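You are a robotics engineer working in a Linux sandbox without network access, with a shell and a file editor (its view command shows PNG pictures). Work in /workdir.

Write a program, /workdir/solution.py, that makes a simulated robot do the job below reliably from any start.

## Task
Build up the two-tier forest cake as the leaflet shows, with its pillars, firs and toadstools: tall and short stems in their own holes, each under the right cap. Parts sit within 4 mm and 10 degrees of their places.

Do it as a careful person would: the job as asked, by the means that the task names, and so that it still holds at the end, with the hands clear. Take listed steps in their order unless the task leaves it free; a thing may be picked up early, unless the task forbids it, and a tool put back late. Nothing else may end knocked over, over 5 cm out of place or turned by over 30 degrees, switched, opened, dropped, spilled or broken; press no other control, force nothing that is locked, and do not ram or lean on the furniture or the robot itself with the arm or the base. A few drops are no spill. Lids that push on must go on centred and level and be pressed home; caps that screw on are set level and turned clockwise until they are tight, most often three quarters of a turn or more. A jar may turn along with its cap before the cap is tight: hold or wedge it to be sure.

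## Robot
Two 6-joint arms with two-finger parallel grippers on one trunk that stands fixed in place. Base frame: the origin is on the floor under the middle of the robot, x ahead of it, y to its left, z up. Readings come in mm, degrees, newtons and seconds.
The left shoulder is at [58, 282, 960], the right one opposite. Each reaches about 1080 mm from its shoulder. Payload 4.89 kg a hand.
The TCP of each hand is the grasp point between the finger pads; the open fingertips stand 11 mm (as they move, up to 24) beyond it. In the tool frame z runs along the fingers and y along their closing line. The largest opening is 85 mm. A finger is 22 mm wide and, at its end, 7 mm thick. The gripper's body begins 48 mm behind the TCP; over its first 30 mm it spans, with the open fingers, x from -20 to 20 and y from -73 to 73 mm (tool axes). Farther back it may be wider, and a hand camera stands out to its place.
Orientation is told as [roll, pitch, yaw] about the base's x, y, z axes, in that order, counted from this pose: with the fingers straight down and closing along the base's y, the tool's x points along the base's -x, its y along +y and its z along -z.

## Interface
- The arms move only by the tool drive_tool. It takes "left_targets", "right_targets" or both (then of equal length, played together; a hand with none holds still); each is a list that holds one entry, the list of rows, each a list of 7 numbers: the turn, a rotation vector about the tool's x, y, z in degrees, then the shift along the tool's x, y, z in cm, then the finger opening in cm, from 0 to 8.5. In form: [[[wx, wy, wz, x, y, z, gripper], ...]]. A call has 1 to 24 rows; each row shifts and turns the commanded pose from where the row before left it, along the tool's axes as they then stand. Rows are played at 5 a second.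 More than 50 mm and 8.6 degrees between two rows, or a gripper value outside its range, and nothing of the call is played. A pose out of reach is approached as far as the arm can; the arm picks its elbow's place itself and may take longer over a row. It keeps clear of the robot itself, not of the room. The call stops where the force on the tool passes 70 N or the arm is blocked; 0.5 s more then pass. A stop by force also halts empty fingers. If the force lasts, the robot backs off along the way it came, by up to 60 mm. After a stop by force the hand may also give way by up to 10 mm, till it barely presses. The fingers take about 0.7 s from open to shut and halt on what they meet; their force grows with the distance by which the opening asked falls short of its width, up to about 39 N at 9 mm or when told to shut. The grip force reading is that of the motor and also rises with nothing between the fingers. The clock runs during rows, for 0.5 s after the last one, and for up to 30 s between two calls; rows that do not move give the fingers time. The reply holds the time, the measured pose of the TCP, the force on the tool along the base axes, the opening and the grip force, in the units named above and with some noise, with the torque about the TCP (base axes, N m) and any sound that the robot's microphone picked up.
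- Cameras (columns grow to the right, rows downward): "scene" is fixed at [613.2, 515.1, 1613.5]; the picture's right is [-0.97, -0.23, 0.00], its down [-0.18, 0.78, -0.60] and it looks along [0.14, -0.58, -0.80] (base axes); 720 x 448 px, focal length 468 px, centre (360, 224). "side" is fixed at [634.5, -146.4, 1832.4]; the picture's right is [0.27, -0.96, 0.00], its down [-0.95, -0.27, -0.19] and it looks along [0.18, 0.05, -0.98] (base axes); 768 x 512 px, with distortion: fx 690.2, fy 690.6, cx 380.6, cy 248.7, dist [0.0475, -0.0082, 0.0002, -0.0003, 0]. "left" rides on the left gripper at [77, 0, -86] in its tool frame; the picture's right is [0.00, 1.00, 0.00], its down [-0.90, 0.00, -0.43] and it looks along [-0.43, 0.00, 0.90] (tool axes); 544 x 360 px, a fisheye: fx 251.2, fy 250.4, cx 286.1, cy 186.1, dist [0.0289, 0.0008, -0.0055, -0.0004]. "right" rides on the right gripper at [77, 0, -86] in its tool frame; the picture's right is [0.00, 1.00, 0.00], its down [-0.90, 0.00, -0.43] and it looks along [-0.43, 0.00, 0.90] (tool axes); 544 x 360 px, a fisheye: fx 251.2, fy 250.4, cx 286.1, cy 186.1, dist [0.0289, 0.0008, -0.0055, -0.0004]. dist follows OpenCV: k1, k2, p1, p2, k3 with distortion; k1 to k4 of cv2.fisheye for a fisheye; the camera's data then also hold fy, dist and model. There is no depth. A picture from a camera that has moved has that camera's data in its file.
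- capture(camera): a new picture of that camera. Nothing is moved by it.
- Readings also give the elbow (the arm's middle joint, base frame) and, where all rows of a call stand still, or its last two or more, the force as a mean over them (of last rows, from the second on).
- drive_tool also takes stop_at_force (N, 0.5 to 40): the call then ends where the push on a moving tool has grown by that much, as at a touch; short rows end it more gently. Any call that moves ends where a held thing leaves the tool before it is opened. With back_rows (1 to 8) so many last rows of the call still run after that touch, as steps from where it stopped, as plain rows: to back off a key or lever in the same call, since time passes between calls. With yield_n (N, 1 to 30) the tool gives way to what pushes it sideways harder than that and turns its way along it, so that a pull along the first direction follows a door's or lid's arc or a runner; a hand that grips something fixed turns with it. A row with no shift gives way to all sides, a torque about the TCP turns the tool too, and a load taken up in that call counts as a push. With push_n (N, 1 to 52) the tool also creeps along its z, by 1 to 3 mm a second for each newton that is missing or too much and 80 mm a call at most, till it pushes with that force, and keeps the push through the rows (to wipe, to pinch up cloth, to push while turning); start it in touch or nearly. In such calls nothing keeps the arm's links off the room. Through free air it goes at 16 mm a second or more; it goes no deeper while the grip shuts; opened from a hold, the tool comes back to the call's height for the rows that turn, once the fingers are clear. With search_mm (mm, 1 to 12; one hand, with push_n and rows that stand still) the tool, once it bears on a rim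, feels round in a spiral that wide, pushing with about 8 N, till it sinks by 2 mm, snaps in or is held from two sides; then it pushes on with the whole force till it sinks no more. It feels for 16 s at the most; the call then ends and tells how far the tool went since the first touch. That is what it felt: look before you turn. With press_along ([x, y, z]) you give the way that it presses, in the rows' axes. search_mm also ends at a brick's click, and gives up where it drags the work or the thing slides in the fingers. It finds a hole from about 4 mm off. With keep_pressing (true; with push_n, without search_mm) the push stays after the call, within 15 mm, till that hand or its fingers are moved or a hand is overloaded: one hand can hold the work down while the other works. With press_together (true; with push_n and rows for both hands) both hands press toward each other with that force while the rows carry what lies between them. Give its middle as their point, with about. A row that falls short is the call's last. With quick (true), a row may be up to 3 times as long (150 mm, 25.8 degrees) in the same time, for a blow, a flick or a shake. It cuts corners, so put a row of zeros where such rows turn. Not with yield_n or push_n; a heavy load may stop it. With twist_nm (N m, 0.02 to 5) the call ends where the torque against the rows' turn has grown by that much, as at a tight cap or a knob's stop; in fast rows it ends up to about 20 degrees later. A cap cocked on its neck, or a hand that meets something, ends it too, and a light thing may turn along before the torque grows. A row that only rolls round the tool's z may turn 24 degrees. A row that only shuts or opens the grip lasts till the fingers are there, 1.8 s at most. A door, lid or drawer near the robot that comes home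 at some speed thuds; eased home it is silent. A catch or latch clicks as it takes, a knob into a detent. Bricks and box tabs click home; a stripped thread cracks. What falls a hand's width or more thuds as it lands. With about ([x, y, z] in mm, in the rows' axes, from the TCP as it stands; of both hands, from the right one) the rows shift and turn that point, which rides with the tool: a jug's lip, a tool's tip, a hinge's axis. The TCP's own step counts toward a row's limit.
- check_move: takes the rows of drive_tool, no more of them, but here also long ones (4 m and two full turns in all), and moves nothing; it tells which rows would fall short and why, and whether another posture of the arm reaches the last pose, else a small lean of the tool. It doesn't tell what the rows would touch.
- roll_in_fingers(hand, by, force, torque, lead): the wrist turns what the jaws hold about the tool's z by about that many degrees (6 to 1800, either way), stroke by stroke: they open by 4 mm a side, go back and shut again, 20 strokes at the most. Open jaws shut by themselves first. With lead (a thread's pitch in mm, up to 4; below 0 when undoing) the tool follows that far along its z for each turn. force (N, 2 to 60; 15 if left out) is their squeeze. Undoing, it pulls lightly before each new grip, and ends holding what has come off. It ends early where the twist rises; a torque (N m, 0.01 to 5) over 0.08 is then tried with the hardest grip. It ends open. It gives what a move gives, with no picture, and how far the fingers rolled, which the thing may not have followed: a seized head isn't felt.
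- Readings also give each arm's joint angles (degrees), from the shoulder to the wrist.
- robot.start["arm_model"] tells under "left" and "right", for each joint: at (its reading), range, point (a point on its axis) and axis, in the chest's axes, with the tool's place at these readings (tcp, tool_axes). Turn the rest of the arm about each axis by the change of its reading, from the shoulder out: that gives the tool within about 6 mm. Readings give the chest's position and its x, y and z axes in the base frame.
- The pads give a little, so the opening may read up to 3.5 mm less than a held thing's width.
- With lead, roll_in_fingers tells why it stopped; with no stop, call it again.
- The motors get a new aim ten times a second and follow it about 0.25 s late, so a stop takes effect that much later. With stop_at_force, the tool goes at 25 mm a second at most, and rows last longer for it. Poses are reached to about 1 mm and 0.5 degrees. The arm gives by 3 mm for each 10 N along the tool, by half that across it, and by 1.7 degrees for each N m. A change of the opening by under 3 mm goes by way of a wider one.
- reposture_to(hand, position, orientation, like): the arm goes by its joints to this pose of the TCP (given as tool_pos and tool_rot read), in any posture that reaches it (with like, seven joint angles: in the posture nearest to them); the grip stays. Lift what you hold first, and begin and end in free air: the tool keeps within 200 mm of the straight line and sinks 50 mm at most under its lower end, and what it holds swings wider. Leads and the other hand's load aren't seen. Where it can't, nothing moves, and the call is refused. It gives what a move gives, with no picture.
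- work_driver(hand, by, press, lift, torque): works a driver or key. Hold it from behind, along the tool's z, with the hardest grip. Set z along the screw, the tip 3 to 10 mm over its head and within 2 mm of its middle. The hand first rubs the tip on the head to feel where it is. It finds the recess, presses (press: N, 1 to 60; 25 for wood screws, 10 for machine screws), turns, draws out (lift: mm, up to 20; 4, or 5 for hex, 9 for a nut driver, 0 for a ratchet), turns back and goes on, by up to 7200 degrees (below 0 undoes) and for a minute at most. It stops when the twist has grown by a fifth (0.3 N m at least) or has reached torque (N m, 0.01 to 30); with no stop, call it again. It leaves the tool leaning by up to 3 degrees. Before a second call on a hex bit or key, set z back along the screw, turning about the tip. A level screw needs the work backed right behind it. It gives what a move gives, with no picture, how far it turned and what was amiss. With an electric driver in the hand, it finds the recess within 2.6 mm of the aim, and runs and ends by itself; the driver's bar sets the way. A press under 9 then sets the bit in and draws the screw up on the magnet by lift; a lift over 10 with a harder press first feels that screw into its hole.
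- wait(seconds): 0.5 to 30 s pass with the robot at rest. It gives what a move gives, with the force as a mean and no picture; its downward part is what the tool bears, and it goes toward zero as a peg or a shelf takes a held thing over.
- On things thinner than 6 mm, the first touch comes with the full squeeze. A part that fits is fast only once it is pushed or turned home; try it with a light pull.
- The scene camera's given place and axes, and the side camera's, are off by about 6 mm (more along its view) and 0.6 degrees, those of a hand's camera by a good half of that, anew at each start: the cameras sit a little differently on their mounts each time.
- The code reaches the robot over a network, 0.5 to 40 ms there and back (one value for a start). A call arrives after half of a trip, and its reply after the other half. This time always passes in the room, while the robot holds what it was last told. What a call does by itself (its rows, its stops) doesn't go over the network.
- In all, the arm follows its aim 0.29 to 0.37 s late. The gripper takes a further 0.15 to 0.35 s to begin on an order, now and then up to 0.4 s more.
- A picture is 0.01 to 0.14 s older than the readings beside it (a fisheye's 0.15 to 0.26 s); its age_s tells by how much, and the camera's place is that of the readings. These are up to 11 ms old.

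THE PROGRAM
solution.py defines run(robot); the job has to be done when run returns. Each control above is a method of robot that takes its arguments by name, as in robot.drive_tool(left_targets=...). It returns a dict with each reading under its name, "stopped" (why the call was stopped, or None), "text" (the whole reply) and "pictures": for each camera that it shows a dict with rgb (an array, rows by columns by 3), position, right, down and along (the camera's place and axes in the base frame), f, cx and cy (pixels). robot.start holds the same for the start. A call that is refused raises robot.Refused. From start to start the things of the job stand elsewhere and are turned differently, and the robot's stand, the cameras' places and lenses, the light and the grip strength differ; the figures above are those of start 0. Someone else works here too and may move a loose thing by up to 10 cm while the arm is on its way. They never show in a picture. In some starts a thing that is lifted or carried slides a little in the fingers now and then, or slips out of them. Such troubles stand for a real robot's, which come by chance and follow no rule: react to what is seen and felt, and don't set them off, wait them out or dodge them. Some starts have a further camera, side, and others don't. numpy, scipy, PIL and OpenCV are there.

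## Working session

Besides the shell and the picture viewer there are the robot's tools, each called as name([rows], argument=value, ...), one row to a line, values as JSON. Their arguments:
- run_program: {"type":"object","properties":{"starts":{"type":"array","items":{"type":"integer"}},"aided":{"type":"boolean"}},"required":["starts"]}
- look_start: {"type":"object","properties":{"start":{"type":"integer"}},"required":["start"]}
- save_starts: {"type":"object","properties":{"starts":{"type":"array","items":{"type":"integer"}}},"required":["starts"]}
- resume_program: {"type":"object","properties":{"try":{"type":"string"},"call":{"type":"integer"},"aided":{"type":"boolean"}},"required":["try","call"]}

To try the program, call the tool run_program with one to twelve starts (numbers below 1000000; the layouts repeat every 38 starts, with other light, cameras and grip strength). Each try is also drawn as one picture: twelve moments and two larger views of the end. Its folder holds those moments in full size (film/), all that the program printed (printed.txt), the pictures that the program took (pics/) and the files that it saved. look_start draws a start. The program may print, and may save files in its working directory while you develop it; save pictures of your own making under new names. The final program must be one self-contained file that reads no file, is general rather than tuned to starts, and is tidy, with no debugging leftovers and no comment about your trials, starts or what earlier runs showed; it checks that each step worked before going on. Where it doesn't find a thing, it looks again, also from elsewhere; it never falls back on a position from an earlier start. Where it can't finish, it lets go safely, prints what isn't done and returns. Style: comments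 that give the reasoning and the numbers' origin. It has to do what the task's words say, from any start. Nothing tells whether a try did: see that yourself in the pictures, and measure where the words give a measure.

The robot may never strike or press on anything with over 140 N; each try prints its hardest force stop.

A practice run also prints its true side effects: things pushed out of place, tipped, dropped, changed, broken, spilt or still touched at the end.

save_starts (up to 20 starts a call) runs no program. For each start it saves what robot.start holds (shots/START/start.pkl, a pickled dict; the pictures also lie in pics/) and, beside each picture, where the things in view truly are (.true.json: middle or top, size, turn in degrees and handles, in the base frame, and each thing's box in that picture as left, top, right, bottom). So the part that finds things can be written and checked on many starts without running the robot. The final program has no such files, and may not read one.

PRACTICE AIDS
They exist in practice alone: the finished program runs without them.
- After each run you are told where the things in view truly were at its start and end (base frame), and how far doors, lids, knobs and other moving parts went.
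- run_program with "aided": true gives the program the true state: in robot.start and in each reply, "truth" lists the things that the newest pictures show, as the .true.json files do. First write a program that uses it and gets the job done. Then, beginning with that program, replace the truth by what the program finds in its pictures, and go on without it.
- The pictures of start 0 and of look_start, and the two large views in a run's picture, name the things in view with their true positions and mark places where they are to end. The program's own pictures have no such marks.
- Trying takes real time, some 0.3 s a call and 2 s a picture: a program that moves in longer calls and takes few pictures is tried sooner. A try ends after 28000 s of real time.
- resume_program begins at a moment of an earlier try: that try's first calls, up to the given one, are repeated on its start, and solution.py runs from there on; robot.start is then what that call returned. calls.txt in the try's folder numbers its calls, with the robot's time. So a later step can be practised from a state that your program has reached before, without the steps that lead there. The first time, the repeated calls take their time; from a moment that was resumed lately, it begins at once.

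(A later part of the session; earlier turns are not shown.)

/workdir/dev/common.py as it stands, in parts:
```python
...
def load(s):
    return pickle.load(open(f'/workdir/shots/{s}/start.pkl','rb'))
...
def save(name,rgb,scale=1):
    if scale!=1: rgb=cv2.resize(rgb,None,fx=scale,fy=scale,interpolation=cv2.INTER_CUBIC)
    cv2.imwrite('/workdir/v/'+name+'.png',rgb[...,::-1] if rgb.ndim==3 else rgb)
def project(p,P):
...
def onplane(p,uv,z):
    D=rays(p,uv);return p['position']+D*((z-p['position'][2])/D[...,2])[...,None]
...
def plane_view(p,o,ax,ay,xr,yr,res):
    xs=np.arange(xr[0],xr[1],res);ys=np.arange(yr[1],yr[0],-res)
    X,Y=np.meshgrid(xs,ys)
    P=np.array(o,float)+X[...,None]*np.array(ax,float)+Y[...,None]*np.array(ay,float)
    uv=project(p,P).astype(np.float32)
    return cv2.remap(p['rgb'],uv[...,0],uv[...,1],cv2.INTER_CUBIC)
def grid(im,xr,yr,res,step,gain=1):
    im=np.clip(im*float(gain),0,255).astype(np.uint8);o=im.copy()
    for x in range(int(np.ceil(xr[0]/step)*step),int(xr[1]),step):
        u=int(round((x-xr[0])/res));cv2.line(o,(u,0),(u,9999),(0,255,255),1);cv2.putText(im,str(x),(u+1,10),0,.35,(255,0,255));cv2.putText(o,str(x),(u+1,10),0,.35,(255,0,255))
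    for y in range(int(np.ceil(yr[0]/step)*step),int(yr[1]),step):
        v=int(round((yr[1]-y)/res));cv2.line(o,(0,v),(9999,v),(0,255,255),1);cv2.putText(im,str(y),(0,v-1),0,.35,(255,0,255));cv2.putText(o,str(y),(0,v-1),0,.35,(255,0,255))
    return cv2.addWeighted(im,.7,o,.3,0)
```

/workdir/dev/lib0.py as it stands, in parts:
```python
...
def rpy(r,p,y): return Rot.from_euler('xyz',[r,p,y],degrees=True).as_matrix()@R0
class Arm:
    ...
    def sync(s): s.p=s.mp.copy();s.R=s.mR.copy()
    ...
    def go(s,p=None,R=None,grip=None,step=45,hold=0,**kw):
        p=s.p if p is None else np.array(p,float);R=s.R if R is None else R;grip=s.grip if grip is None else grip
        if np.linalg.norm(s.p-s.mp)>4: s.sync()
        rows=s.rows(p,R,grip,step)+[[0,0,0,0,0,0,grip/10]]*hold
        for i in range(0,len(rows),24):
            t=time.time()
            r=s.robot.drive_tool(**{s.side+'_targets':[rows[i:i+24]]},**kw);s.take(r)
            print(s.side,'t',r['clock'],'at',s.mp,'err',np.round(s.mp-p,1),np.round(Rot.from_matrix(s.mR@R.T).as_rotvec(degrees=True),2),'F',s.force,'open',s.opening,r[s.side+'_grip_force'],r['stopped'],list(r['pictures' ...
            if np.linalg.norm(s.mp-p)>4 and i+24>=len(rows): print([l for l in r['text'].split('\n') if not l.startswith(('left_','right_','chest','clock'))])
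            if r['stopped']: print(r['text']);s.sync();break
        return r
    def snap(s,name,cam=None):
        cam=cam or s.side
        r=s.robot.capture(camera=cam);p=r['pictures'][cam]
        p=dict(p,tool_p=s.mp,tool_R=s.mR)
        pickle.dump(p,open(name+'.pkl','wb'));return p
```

View /workdir/v/a.png

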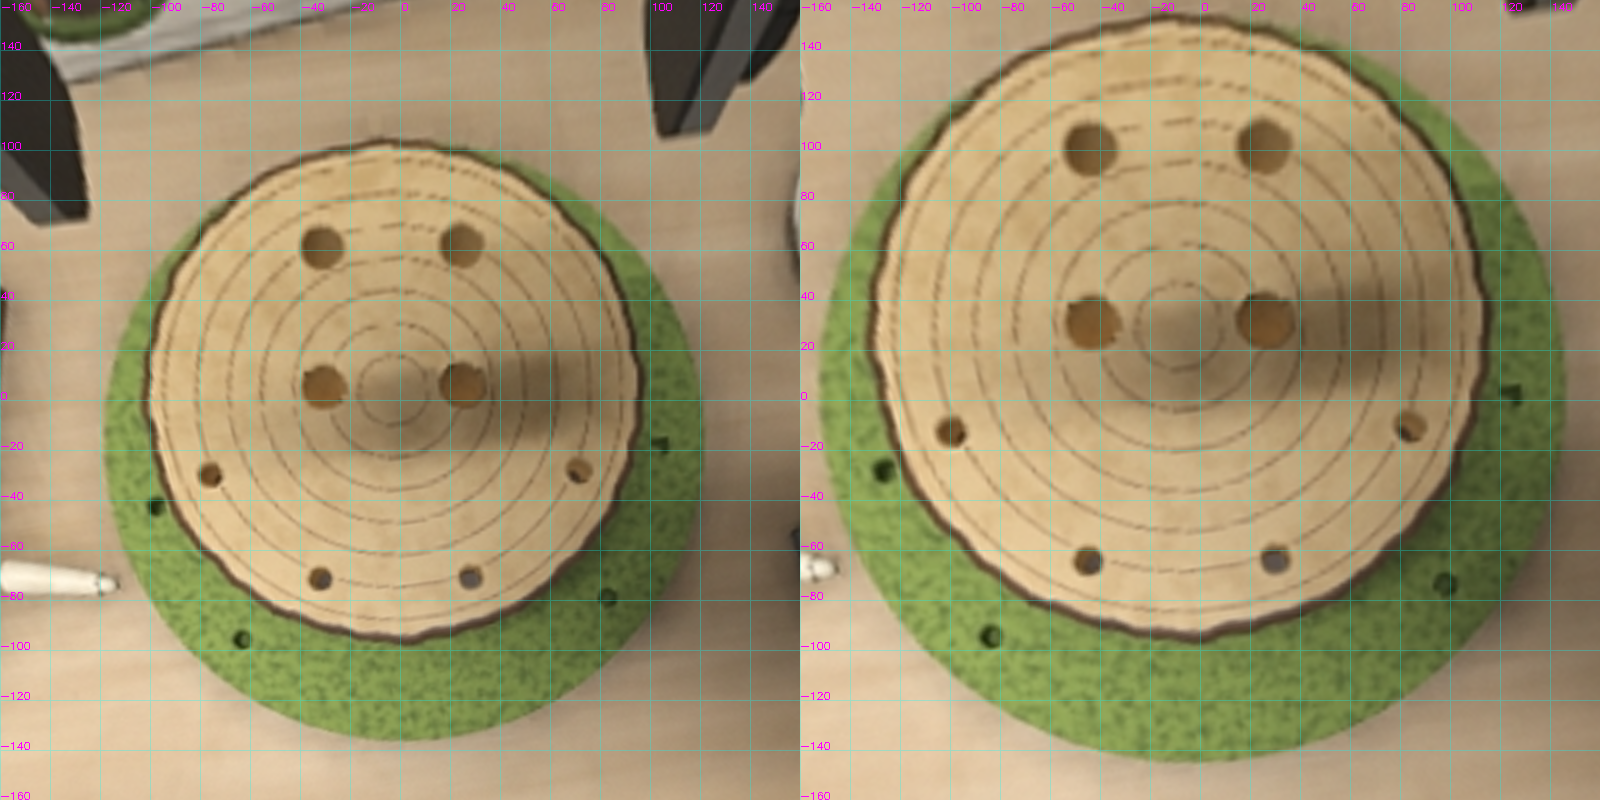

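```bash
cd /workdir/dev; cat > ba.py <<'E'
from common import *
from scipy.spatial.transform import Rotation as Rot
from scipy.optimize import least_squares
from scipy.ndimage import map_coordinates, gaussian_filter1d
import sys
def corr(p,e):
    C=np.stack([p['right'],p['down'],p['along']],1);U,_,V=np.linalg.svd(C);C=U@V
    q=dict(p);q['position']=p['position']+C@e[:3];C=C@Rot.from_rotvec(e[3:6],degrees=True).as_matrix()
    q['right'],q['down'],q['along']=C.T
    if len(e)>6: q['cx']=p['cx']+e[6];q['cy']=p['cy']+e[7];q['f']=p['f']*(1+e[8]/100);q['fy']=p['fy']*(1+e[8]/100)
    return q
def samp(g,uv): return map_coordinates(g,[uv[...,1],uv[...,0]],order=3,prefilter=False,mode='nearest')
def hole(p,c,r,search):
    g=np.log(p['rgb'].astype(np.float32).mean(2)+5)
    res=.5;n=int((search+r+4)/res);ax=np.arange(-n,n+1)*res;X,Y=np.meshgrid(ax,ax)
    uv=project(p,c+np.stack([X,Y,0*X],-1))
    if uv[n,n,0]<30 or uv[n,n,0]>520 or uv[n,n,1]<10 or uv[n,n,1]>350: return None
    im=samp(g,uv).astype(np.float32)
    m=int((r+3)/res);d=np.hypot(X,Y)[n-m:n+m+1,n-m:n+m+1]
    T=np.clip((d-r)/.7,-1,1).astype(np.float32)
    s=cv2.matchTemplate(im,T,cv2.TM_CCOEFF_NORMED);_,mx,_,(i,j)=cv2.minMaxLoc(s)
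    if mx<.75: return None
    c=c+[ax[i+m],ax[j+m],0]
    th=np.arange(32)*np.pi/16;D=np.stack([np.cos(th),np.sin(th),0*th],1);rr=np.arange(r-2.5,r+2.5,.1)
    g=p['rgb'].astype(np.float32).mean(2)
    for _ in range(2):
        pr=samp(g,project(p,c+D[:,None]*rr[None,:,None]));dv=gaussian_filter1d(pr,3,axis=1,order=1,mode='nearest');e=rr[dv.argmax(1)]
        f=least_squares(lambda x:D[:,:2]@x[:2]+x[2]-e,[0,0,r],loss='cauchy',f_scale=.2);c=c+[*f.x[:2],0]
    return project(p,c),f.x[2],np.median(abs(f.fun))
if __name__=='__main__':
    run,cx,cy,yaw=sys.argv[1],*map(float,sys.argv[2:5])
    H=[(-28,2,820,9),(28,2,820,9),(-28,58,820,9),(28,58,820,9),(-74,-34,820,5),(-30,-75,820,5),(30,-75,820,5),(74,-34,820,5),(-121,-33,755,5),(-79,-99,755,5),(103,-79,755,5),(128,-3,755,5),(-121,40,755,5)]
    H=np.array(H,float);Rz=Rot.from_euler('z',yaw,degrees=True).as_matrix();P0=H[:,:3]@Rz.T+[cx,cy,0]
    V=[(int('/l' in f),pickle.load(open(f,'rb'))) for f in sorted(glob.glob(run+'/[rl][0-9]*.pkl'))]
    for ne in (6,6,9):
      if ne==6 and 'x' not in dir(): x=np.r_[P0.ravel(),np.zeros(18)];srch=9
      else: srch=2.5
      n=len(H)*3
      obs=[]
      for vi,(a,p) in enumerate(V):
        q=corr(p,x[n+9*a:n+9*a+ne])
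        for k in range(len(H)):
            c=x[:n].reshape(-1,3)[k];d=c-q['position']
            if -d[2]/np.linalg.norm(d)<.45: continue
            o=hole(q,c,H[k,3],srch)
            if o and o[2]<.25: obs.append((vi,k,o[0],o[1]))
      def res(x):
        Q=[corr(p,x[n+9*a:n+9*a+ne]) for a,p in V]
        return np.r_[np.concatenate([project(Q[vi],x[3*k:3*k+3])-uv for vi,k,uv,_ in obs]),(x[:n]-P0.ravel())*.005,x[n:]*.01]
      f=least_squares(res,x,loss='cauchy',f_scale=.5);x=f.x
      r=f.fun[:2*len(obs)].reshape(-1,2)
      print('ne',ne,len(obs),'med',np.median(np.hypot(*r.T)).round(3),x[n:].reshape(2,9).round(2))
      if srch<9:
        for vi in range(len(V)):
            m=[i for i,o in enumerate(obs) if o[0]==vi]
            if m: print(' v',vi,len(m),np.median(r[m],0).round(2),end='')
        print()
        L=(x[:n].reshape(-1,3)-[cx,cy,0])@Rz
        for k in range(len(H)): print(k,L[k].round(2),np.hypot(*L[k,:2]).round(1),np.degrees(np.arctan2(L[k,1],L[k,0])).round(1),[round(np.median([o[3] for o in obs if o[1]==k] or [0]),2),sum(o[1]==k for o in obs)])
        if ne==6: pickle.dump(x[n:].reshape(2,9)[:,:6],open(run+'/cal.pk','wb'))
E
python3 ba.py ../runs/006_start34 826 -93 -98 | sed 's/np.float64//'
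```

```text
ne 6 118 med 0.296 [[-2.21 -1.38 -3.57  0.32 -0.13  0.03 -0.   -0.    0.  ]
 [ 1.54 -1.45 -1.9   0.07  0.07 -0.04  0.    0.    0.  ]]
ne 6 113 med 0.295 [[-2.19 -1.41 -3.56  0.31 -0.13  0.02 -0.    0.   -0.  ]
 [ 1.57 -1.48 -1.88  0.07  0.06 -0.04  0.    0.    0.  ]]
 v 0 8 [-0.11  0.26] v 1 5 [ 0.59 -0.21] v 2 6 [-0.14 -0.06] v 3 1 [-0.81  0.07] v 4 4 [-0.02  0.03] v 5 4 [ 0.11 -0.04] v 6 10 [ 0.12 -0.51] v 7 8 [0.12 0.01] v 8 10 [-0.15  0.13] v 9 10 [0.14 0.14] v 10 8 [0.2  0.22] v 11 8 [-0.17  0.09] v 12 4 [-0.04 -0.02] v 13 5 [-0.07 -0.02] v 14 9 [0.14 0.02] v 15 6 [ 0.   -0.27] v 16 7 [-0.17  0.14]
0 [-27.38   2.26 820.38] 27.5 175.3 [(8.81), 9]
1 [ 28.48   2.62 820.4 ] 28.6 5.3 [(8.84), 6]
2 [-27.87  58.21 820.49] 64.5 115.6 [(8.61), 10]
3 [ 28.14  58.8  820.44] 65.2 64.4 [(8.72), 9]
4 [-72.84 -33.2  820.65] 80.0 -155.5 [(4.51), 14]
5 [-28.84 -74.85 820.56] 80.2 -111.1 [(4.57), 14]
6 [ 31.68 -74.3  820.68] 80.8 -66.9 [(4.69), 10]
7 [ 74.96 -32.08 820.66] 81.5 -23.2 [(4.66), 7]
8 [-123.2   -31.99  755.86] 127.3 -165.4 [(4.65), 8]
9 [-80.61 -98.45 755.61] 127.2 -129.3 [(4.69), 7]
10 [102.21 -77.46 755.35] 128.2 -37.2 [(4.73), 7]
11 [128.72  -2.4  755.22] 128.7 -1.1 [(4.99), 5]
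12 [-121.62   38.13  756.27] 127.5 162.6 [(4.57), 7]
ne 9 113 med 0.268 [[-2.27 -1.71 -3.46  0.72 -0.54  0.   -1.86 -2.    0.  ]
 [ 2.98 -1.82 -4.54 -0.27  0.32 -0.13  2.32  1.19  0.97]]
 v 0 8 [-0.11  0.23] v 1 5 [ 0.27 -0.27] v 2 5 [-0.11 -0.05] v 3 1 [-0.97  0.  ] v 4 4 [0.03 0.04] v 5 4 [ 0.12 -0.05] v 6 10 [ 0.08 -0.49] v 7 8 [0.1  0.03] v 8 11 [-0.12  0.06] v 9 10 [0.08 0.07] v 10 8 [0.2  0.21] v 11 8 [-0.18  0.09] v 12 4 [ 0.02 -0.  ] v 13 5 [-0.12  0.  ] v 14 9 [0.09 0.01] v 15 6 [ 0.08 -0.3 ] v 16 7 [-0.21  0.1 ]
0 [-27.42   2.28 820.17] 27.5 175.3 [(8.81), 9]
1 [ 28.45   2.66 820.16] 28.6 5.3 [(8.85), 7]
2 [-27.89  58.27 820.32] 64.6 115.6 [(8.66), 9]
3 [ 28.12  58.84 820.29] 65.2 64.5 [(8.71), 9]
4 [-72.88 -33.17 820.52] 80.1 -155.5 [(4.51), 14]
5 [-28.88 -74.87 820.45] 80.2 -111.1 [(4.57), 14]
6 [ 31.69 -74.3  820.55] 80.8 -66.9 [(4.7), 10]
7 [ 75.02 -32.08 820.46] 81.6 -23.2 [(4.66), 7]
8 [-123.25  -31.79  755.67] 127.3 -165.5 [(4.65), 8]
9 [-80.72 -98.32 755.44] 127.2 -129.4 [(4.69), 7]
10 [102.2  -77.48 755.39] 128.2 -37.2 [(4.74), 7]
11 [128.74  -2.43 755.27] 128.8 -1.1 [(5.0), 5]
12 [-121.61   38.33  756.06] 127.5 162.5 [(4.57), 7]
```

```bash
cd /workdir/dev; cat > prof.py <<'E'
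from ba import *
E=pickle.load(open('../runs/006_start34/cal.pk','rb'))
def g(n,run='005'):
    return corr(pickle.load(open('../runs/%s_start34/%s.pkl'%(run,n),'rb')),E[int(n[0] in 'lu')])
def side(p,o,axis,xr,yr,res=.14,gain=1.3,step=5):
    axis=np.array(axis,float);axis/=np.linalg.norm(axis)
    a=np.cross(np.array(o)-p['position'],axis);a/=np.linalg.norm(a)
    return grid(plane_view(p,o,a,axis,xr,yr,res),xr,yr,res,step,gain)
if __name__=='__main__':
    yr=(-10,95)
    ims=[side(g('l5'),[709,292,740],[0,0,1],(-15,15),yr)]
    ims+=[side(g('l6'),[846,251,756],[0,0,1],(-20,20),yr)]
    ims+=[side(g('l7'),[882.5,190.3,756],[0,0,1],(-25,25),yr)]
    ims+=[side(g('l1'),[784.5,127.5,750],[-.0175,-1,-.07],(-15,15),yr)]
    p=g('l4');a=onplane(p,[543-(1438-870)/1.6,359-(845-576)/1.6],752);b=onplane(p,[543-(1250-870)/1.6,359-(824-576)/1.6],746);print(a,b)
    ims+=[side(p,a,b-a,(-25,25),yr)]
    ims+=[side(g('r2'),[904,-366,755],[0,0,1],(-25,25),yr)]
    save('a',np.hstack(ims))
    yr=(-25,110)
    ims=[side(g('r2'),[904,-366,740],[0,0,1],(-70,70),yr,.25,step=10)]
    yr=(-10,35)
    ims+=[np.vstack([side(g('r1'),[x,y,748],[0,0,1],(-30,30),yr,.25) for x,y in [(731,-322),(678,-398),(757,-447)]])]
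    yr=(-40,95)
    ims+=[side(g('l7'),[943,227,780],[0,0,1],(-20,20),yr,.25)]
    a=np.radians(-104);xr=(-120,120);yr=(-110,127.6)
    ims+=[grid(plane_view(g('l0'),[864,220.6,768],[np.cos(a),np.sin(a),0],[-np.sin(a),np.cos(a),0],xr,yr,.44),xr,yr,.44,25)[:540]]
    save('b',np.hstack(ims))
E
python3 prof.py
```

```text
[891.67061966 330.80419519 752.        ] [904.68868518 409.3616999  746.        ]
```

View /workdir/v/a.png

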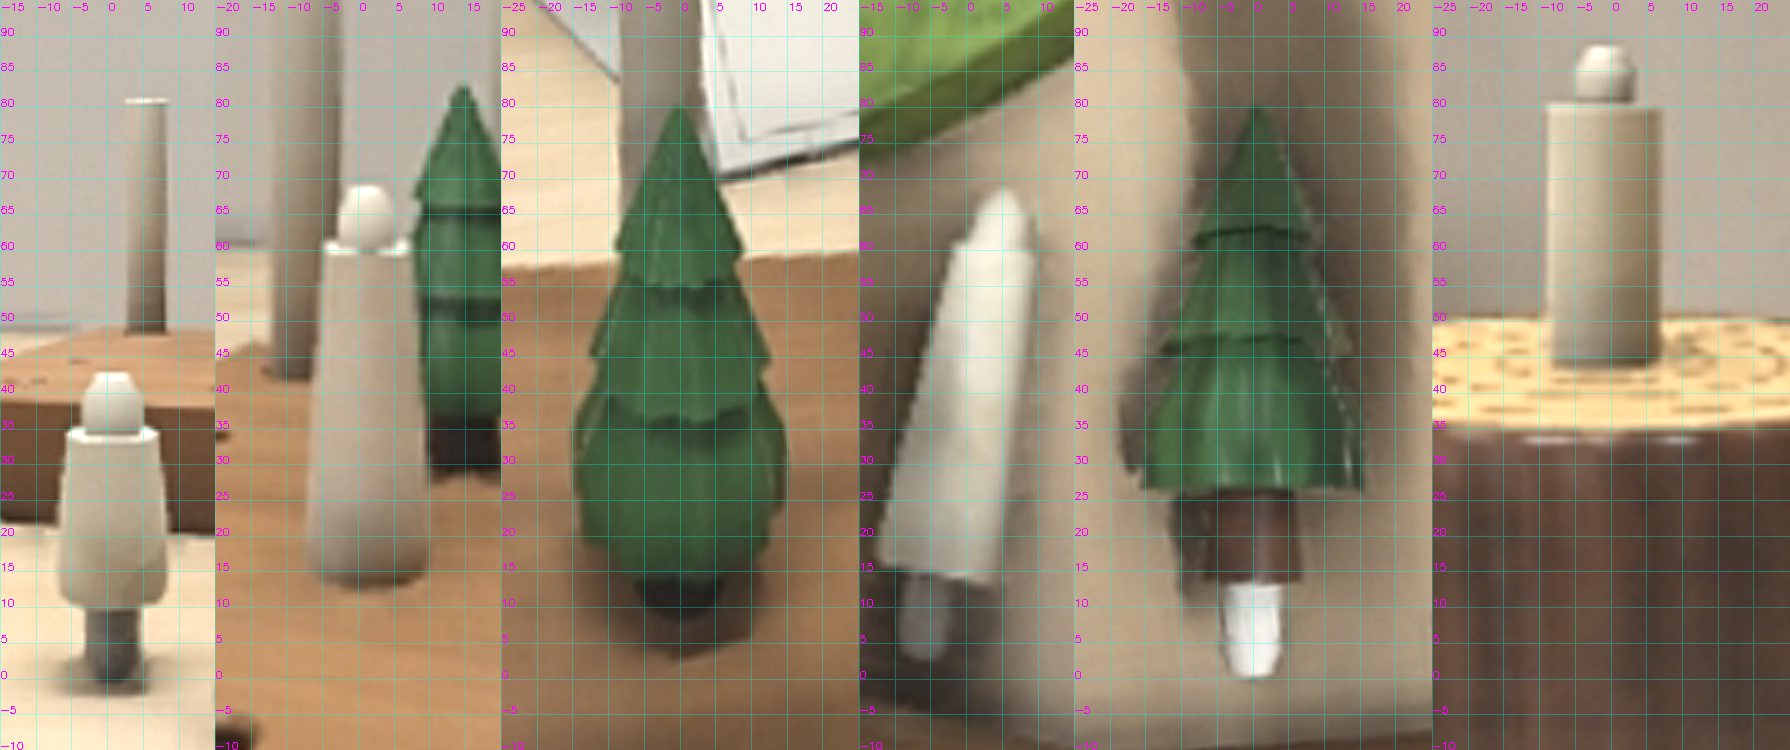

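View /workdir/v/b.png

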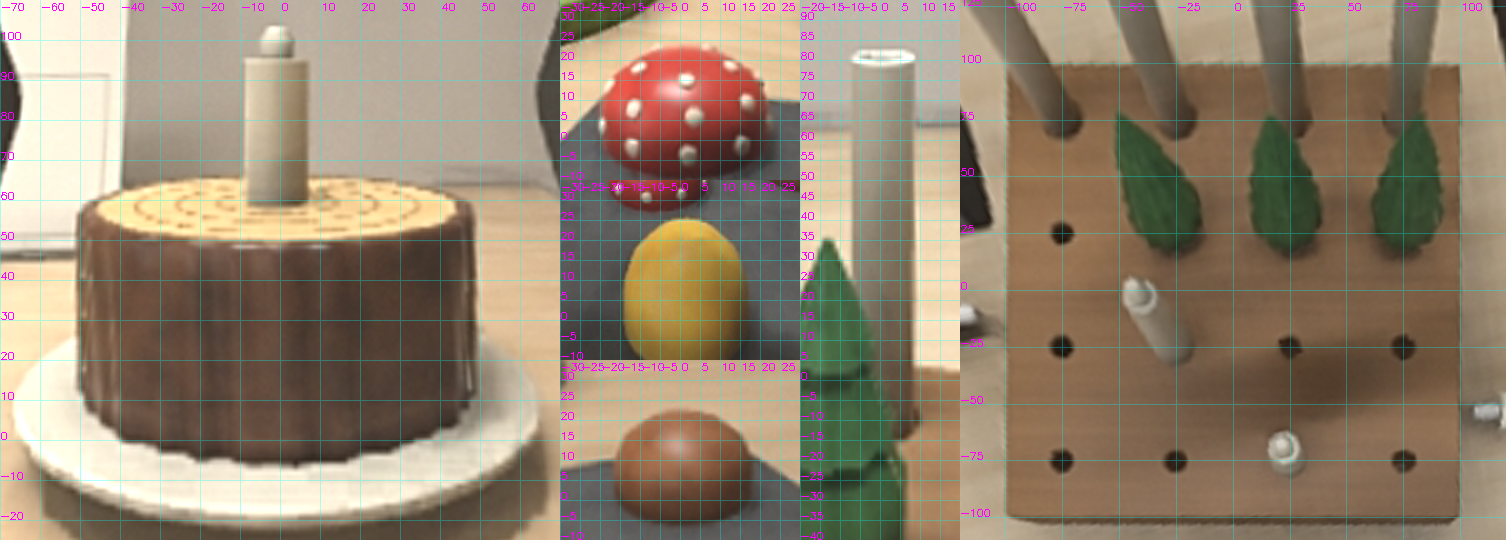

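```bash
cd /workdir; cat dev/lib0.py > solution.py; cat >> solution.py <<'E'
def tip(o): return 24.3-57*(1-np.sqrt(1-((o/2-5)/57)**2))
def run(robot):
    L=Arm(robot,'left');A=Arm(robot,'right')
    def extra(r): 
        e=[l for l in r['text'].split('\n') if not l.startswith(('left_','right_','chest','clock','left joints','right joints'))]
        if e: print('   ##',e)
    def fix(a,p,R,n=0,**kw):
        a.sync();extra(a.go(p,R,hold=2,**kw))
        for i in range(n):
            if np.linalg.norm(a.mp-p)<.5: break
            a.sync();a.go(p,R)
    Rz=Rot.from_euler('z',-97.5,degrees=True).as_matrix()
    cake=lambda x,y,z:Rz@[x,y,z]+[826.3,-93.65,0]
    pol=lambda r,a,z:cake(r*np.cos(np.radians(a)),r*np.sin(np.radians(a)),z)
    U=np.array([0,0,1.])
    def move(a,name,src,dst,s,H,w,t,y0,y1,depth,push=15,down=0):
        f=np.radians(t);aa=min(11,.5*H/max(np.sin(f),1e-3));b=(H-aa*np.sin(f))/np.cos(f)
        C=np.array([11-aa,0,tip(w)-b])
        print('=====',name,C)
        R=rpy(0,-t,y0);p=np.array(src)+s*U-R@C
        fix(a,[p[0],p[1],980],R,grip=w+10);fix(a,p+30*U,R,1);fix(a,p,R,2);a.snap(name+'0')
        extra(a.go(grip=0,hold=5));B=a.mR.T@(np.array(src)-a.mp)
        fix(a,p+30*U,R);fix(a,[p[0],p[1],990],R);a.snap(name+'1')
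        R=rpy(0,-t,y1);p=dst-R@B
        fix(a,[p[0],p[1],990],R);fix(a,p+(depth+15)*U,R);fix(a,p+(depth+4)*U,R,3);a.snap(name+'2')
        a.sync();extra(a.go(p-3*U,stop_at_force=4,step=4));print('above seat',a.mp-p)
        a.go(hold=2)
        for k in range(3):
            extra(a.go(a.p-3*U,stop_at_force=7,step=1));print('above seat',a.mp-p)
            if a.force[2]>push: break
        a.snap(name+'3')
        extra(a.go(grip=w+10,hold=4));fix(a,a.mp+40*U,R);a.snap(name+'4');fix(a,[p[0],p[1],990],R)
    move(L,'pil',[919,130,744],cake(-28,58,756),102,15,16,35,-20,-35,64.5)
    move(L,'short',[786,215,756],pol(81,-112,808.5),24,10,15,20,-14,-35,12)
    move(L,'tall',[846,251,756],pol(81,-156,808.5),35,12,16,20,-14,-35,12)
    move(L,'fir',[882.5,190.3,756],pol(128,162,744),29,10,30,15,-14,-20,12)
    fix(L,[600,400,1000],rpy(0,0,0))
    move(A,'yel',[678,-398,748],pol(81,-112,842.5),4,2.5,31,0,0,0,8)
    move(A,'red',[731,-322,748],pol(81,-156,865.5),4,2.5,41,5,0,20,8)
    # finger length
    for o in (85,40,16):
        fix(A,[700,-230,800],rpy(0,0,0),grip=o);A.go(hold=3);fix(A,[700,-230,744+tip(o)],rpy(0,0,0));A.go([700,-230,735+tip(o)],stop_at_force=2,step=1);A.go(hold=3);print('TIP',o,A.mp[2]-740,tip(o),A.force)
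    fix(A,[700,-230,950],rpy(0,0,0))
    print('\n'*2500)
E
sed -i "s/if r\['stopped'\]: print(r\['text'\]);s.sync();break/if r['stopped']: s.sync();break/; s/,r\['stopped'\],list(r\['pictures'\]))/)/" solution.py
```

```text
(no output)
```

run_program(starts=[34], aided=true)

```text
start 34: the program ran to its end; ended at 218 s after 180 calls; force stops 0; side effects: none; picture: runs/007_start34/film.png
truly, at the start (base frame, mm): forest cake middle [826.0, -93.0, 780.0], turned -98.0 degrees; cake pillar middle [955.0, 275.0, 801.0], turned -104.0 degrees; cake pillar middle [943.0, 227.0, 801.0], turned -104.0 degrees; cake pillar middle [931.0, 178.0, 801.0], turned -104.0 degrees; cake pillar middle [919.0, 130.0, 801.0], turned -104.0 degrees; small cake tier middle [904.0, -366.0, 791.0], turned -118.0 degrees; tall toadstool stem middle [846.0, 251.0, 788.0], turned -104.0 degrees; red toadstool cap middle [731.0, -322.0, 758.0], turned -78.0 degrees; short toadstool stem middle [709.0, 292.0, 761.0], turned 100.0 degrees; yellow toadstool cap middle [678.0, -398.0, 759.0], turned -78.0 degrees; short toadstool stem middle [718.0, 172.0, 747.0], turned -92.0 degrees; brown toadstool cap middle [757.0, -447.0, 758.0], turned -78.0 degrees; tall toadstool stem middle [784.0, 95.0, 748.0], turned 1.0 degrees; yellow toadstool cap middle [707.0, -496.0, 757.0], turned -1.0 degrees; short toadstool stem middle [786.0, 215.0, 777.0], turned -104.0 degrees; brown toadstool cap middle [665.0, -336.0, 758.0], turned -78.0 degrees
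truly, at the end (base frame, mm): forest cake middle [824.0, -98.0, 780.0], turned -98.0 degrees; cake pillar middle [955.0, 275.0, 801.0], turned -104.0 degrees; cake pillar middle [943.0, 227.0, 801.0], turned -104.0 degrees; cake pillar middle [931.0, 178.0, 801.0], turned -104.0 degrees; cake pillar middle [885.0, -78.0, 815.0], turned -119.0 degrees; small cake tier middle [904.0, -366.0, 791.0], turned -118.0 degrees; tall toadstool stem middle [801.0, -20.0, 841.0], turned -126.0 degrees; red toadstool cap middle [801.0, -19.0, 876.0], turned -56.0 degrees; short toadstool stem middle [709.0, 292.0, 761.0], turned 100.0 degrees; yellow toadstool cap middle [778.0, -29.0, 832.0], turned -42.0 degrees; short toadstool stem middle [718.0, 172.0, 747.0], turned -92.0 degrees; brown toadstool cap middle [757.0, -447.0, 758.0], turned -78.0 degrees; tall toadstool stem middle [784.0, 95.0, 748.0], turned 1.0 degrees; yellow toadstool cap middle [707.0, -496.0, 757.0], turned -1.0 degrees; short toadstool stem middle [753.0, -58.0, 830.0], turned -125.0 degrees; brown toadstool cap middle [665.0, -336.0, 758.0], turned -78.0 degrees
```

```bash
cd /workdir; grep -v '^$' runs/007_start34/printed.txt | sed -E 's/^(left|right) t [0-9.]+ at \[[^]]*\] //; s/\] \[[^]]*\] F/] F/; s/stopped in row ([0-9]+) .*changed by as much.*/STOP \1/; s/ +/ /g' | awk '/=====/{n=0} {a[NR]=$0} /above seat|##|=====|TIP/{ if(!p[NR-1] && $0 !~ /=====/) print a[NR-1]; print; p[NR]=1} / open [0-9.]+ [1-9][0-9]/{if(!n){print;n=1}}' | cut -c1-260 | head -130; cd dev;  python3 -c "
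from common import *
g=lambda n:pickle.load(open('../runs/007_start34/%s.pkl'%n,'rb'))['rgb'][::-1,::-1][20:290,160:360]
M=lambda l:np.vstack([np.hstack([g(n) for n in r]) for r in l])
save('a',M([[n+k for n in ['pil','short','tall','fir','yel','red']] for k in '124']),1.5)
"
```

```text
===== pil [ 0. 0. 13.61166197]
err [-0.1 0. 0. ] F [0.5 0.4 0.1] open 16.1 34.8
["left joints allow a turn about the tool's z of: [160.0, -180.0]", "STOP 19
 ## ["STOP 19
above seat [ 0.12865369 -0.34986858 2.08642415]
err [-0.1 0.2 2.9] F [0. 0.4 3.2] open 16.1 35.3
above seat [ 0.02865369 -0.14986858 1.98642415]
["left joints allow a turn about the tool's z of: [160.0, -180.0]"]
above seat [-0.37134631 -0.34986858 1.88642415]
["left joints allow a turn about the tool's z of: [160.0, -180.0]", "STOP 6
 ## ["STOP 6
above seat [ 0.02865369 -0.24986858 1.98642415]
===== short [ 0. 0. 17.6070439]
err [-0.2 0.1 -0.1] F [0. 0.9 0.3] open 15.6 34.9
err [-0.3 -0.3 3. ] F [ 0.4 -0.5 1.3] open 15.6 34.8
 ## ["STOP 5
above seat [-0.28106635 -0.33441731 0.00090638]
err [ 0. -0.1 2.9] F [-0.7 0.1 5.9] open 15.6 34.9
above seat [-0.28106635 -0.43441731 -0.09909362]
["left joints allow a turn about the tool's z of: [160.0, -180.0]"]
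above seat [-0.18106635 -0.43441731 -0.09909362]
["left joints allow a turn about the tool's z of: [160.0, -180.0]", "STOP 6
 ## ["STOP 6
above seat [-0.08106635 -0.53441731 -0.29909362]
===== tall [ 0. 0. 15.45453719]
err [-0.5 -0.3 -0.1] F [-0.1 -0.3 -0.2] open 16.4 34.8
["left joints allow a turn about the tool's z of: [160.0, -190.0]", "STOP 5
 ## ["STOP 5
above seat [-0.14761512 0.75150846 3.61960665]
err [-0.3 -0.2 1.7] F [-2.8 -2. 0.7] open 16.4 34.7
above seat [-0.44761512 0.55150846 2.31960665]
err [ 0. -0.2 2.6] F [-2.7 -2.4 2.5] open 16.4 34.8
above seat [-0.14761512 0.55150846 0.21960665]
["left joints allow a turn about the tool's z of: [160.0, -190.0]"]
above seat [-0.04761512 0.55150846 0.11960665]
===== fir [ 0. 0. 16.0106307]
err [-0.6 -0.6 -0.7] F [-1. 0.4 -0.2] open 28.9 35.0
["left joints allow a turn about the tool's z of: [170.0, -170.0]", "STOP 3
 ## ["STOP 3
above seat [ 1.72625934 0.81835582 20.28225137]
err [0. 0. 2.9] F [-0.3 0.5 5.3] open 28.9 34.7
above seat [ 1.72625934 0.81835582 20.18225137]
["left joints allow a turn about the tool's z of: [170.0, -170.0]"]
above seat [ 1.62625934 0.81835582 20.08225137]
["left joints allow a turn about the tool's z of: [170.0, -170.0]", "STOP 4
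 ## ["STOP 4
above seat [ 1.62625934 1.01835582 20.18225137]
===== yel [ 0. 0. 20.82454819]
err [-0.1 -0.5 -0.1] F [ 0.8 -0.2 -1.2] open 30.3 34.5
["right joints allow a turn about the tool's z of: [150.0, -190.0]", "STOP 3
 ## ["STOP 3
above seat [ 1.11259167 -0.99319917 8.4007117 ]
err [-1.2 0.6 2.8] F [ 0.9 -0.8 5.4] open 30.3 34.4
above seat [-0.08740833 -0.39319917 8.2007117 ]
["right joints allow a turn about the tool's z of: [150.0, -190.0]"]
above seat [ 0.61259167 -0.69319917 8.2007117 ]
["right joints allow a turn about the tool's z of: [150.0, -190.0]", "STOP 7
 ## ["STOP 7
above seat [ 0.01259167 -0.59319917 6.6007117 ]
===== red [ 0. 0. 20.6048995]
err [-0.4 -0.6 0.6] F [ 0.6 -0.3 0.5] open 40.7 34.7
["right joints allow a turn about the tool's z of: [170.0, -170.0]", "STOP 4
 ## ["STOP 4
above seat [1.33932132e-04 7.30596371e-01 1.39146850e+00]
err [-1.6 -0.7 2.5] F [ 0.5 -0.9 3.1] open 40.7 35.1
above seat [-1.59986607 0.03059637 0.8914685 ]
["right joints allow a turn about the tool's z of: [170.0, -170.0]"]
above seat [-0.79986607 -0.56940363 0.8914685 ]
["right joints allow a turn about the tool's z of: [170.0, -170.0]", "STOP 6
 ## ["STOP 6
above seat [-0.89986607 -0.26940363 0.5914685 ]
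err [0. 0. 0.3] F [-1.1 -0.9 3. ] open 85.3 1.0
TIP 85 24.0 10.227264063762554 [-1.1 -0.9 3. ]
err [0. 0. 0.] F [ 0.3 -0.1 0. ] open 40.7 0.0
TIP 40 22.399999999999977 22.290908339470082 [ 0.3 -0.1 0. ]
err [0. 0.1 0. ] F [0. 0.1 0.1] open 16.4 0.0
TIP 16 24.299999999999955 24.22099788303083 [0. 0.1 0.1]
```

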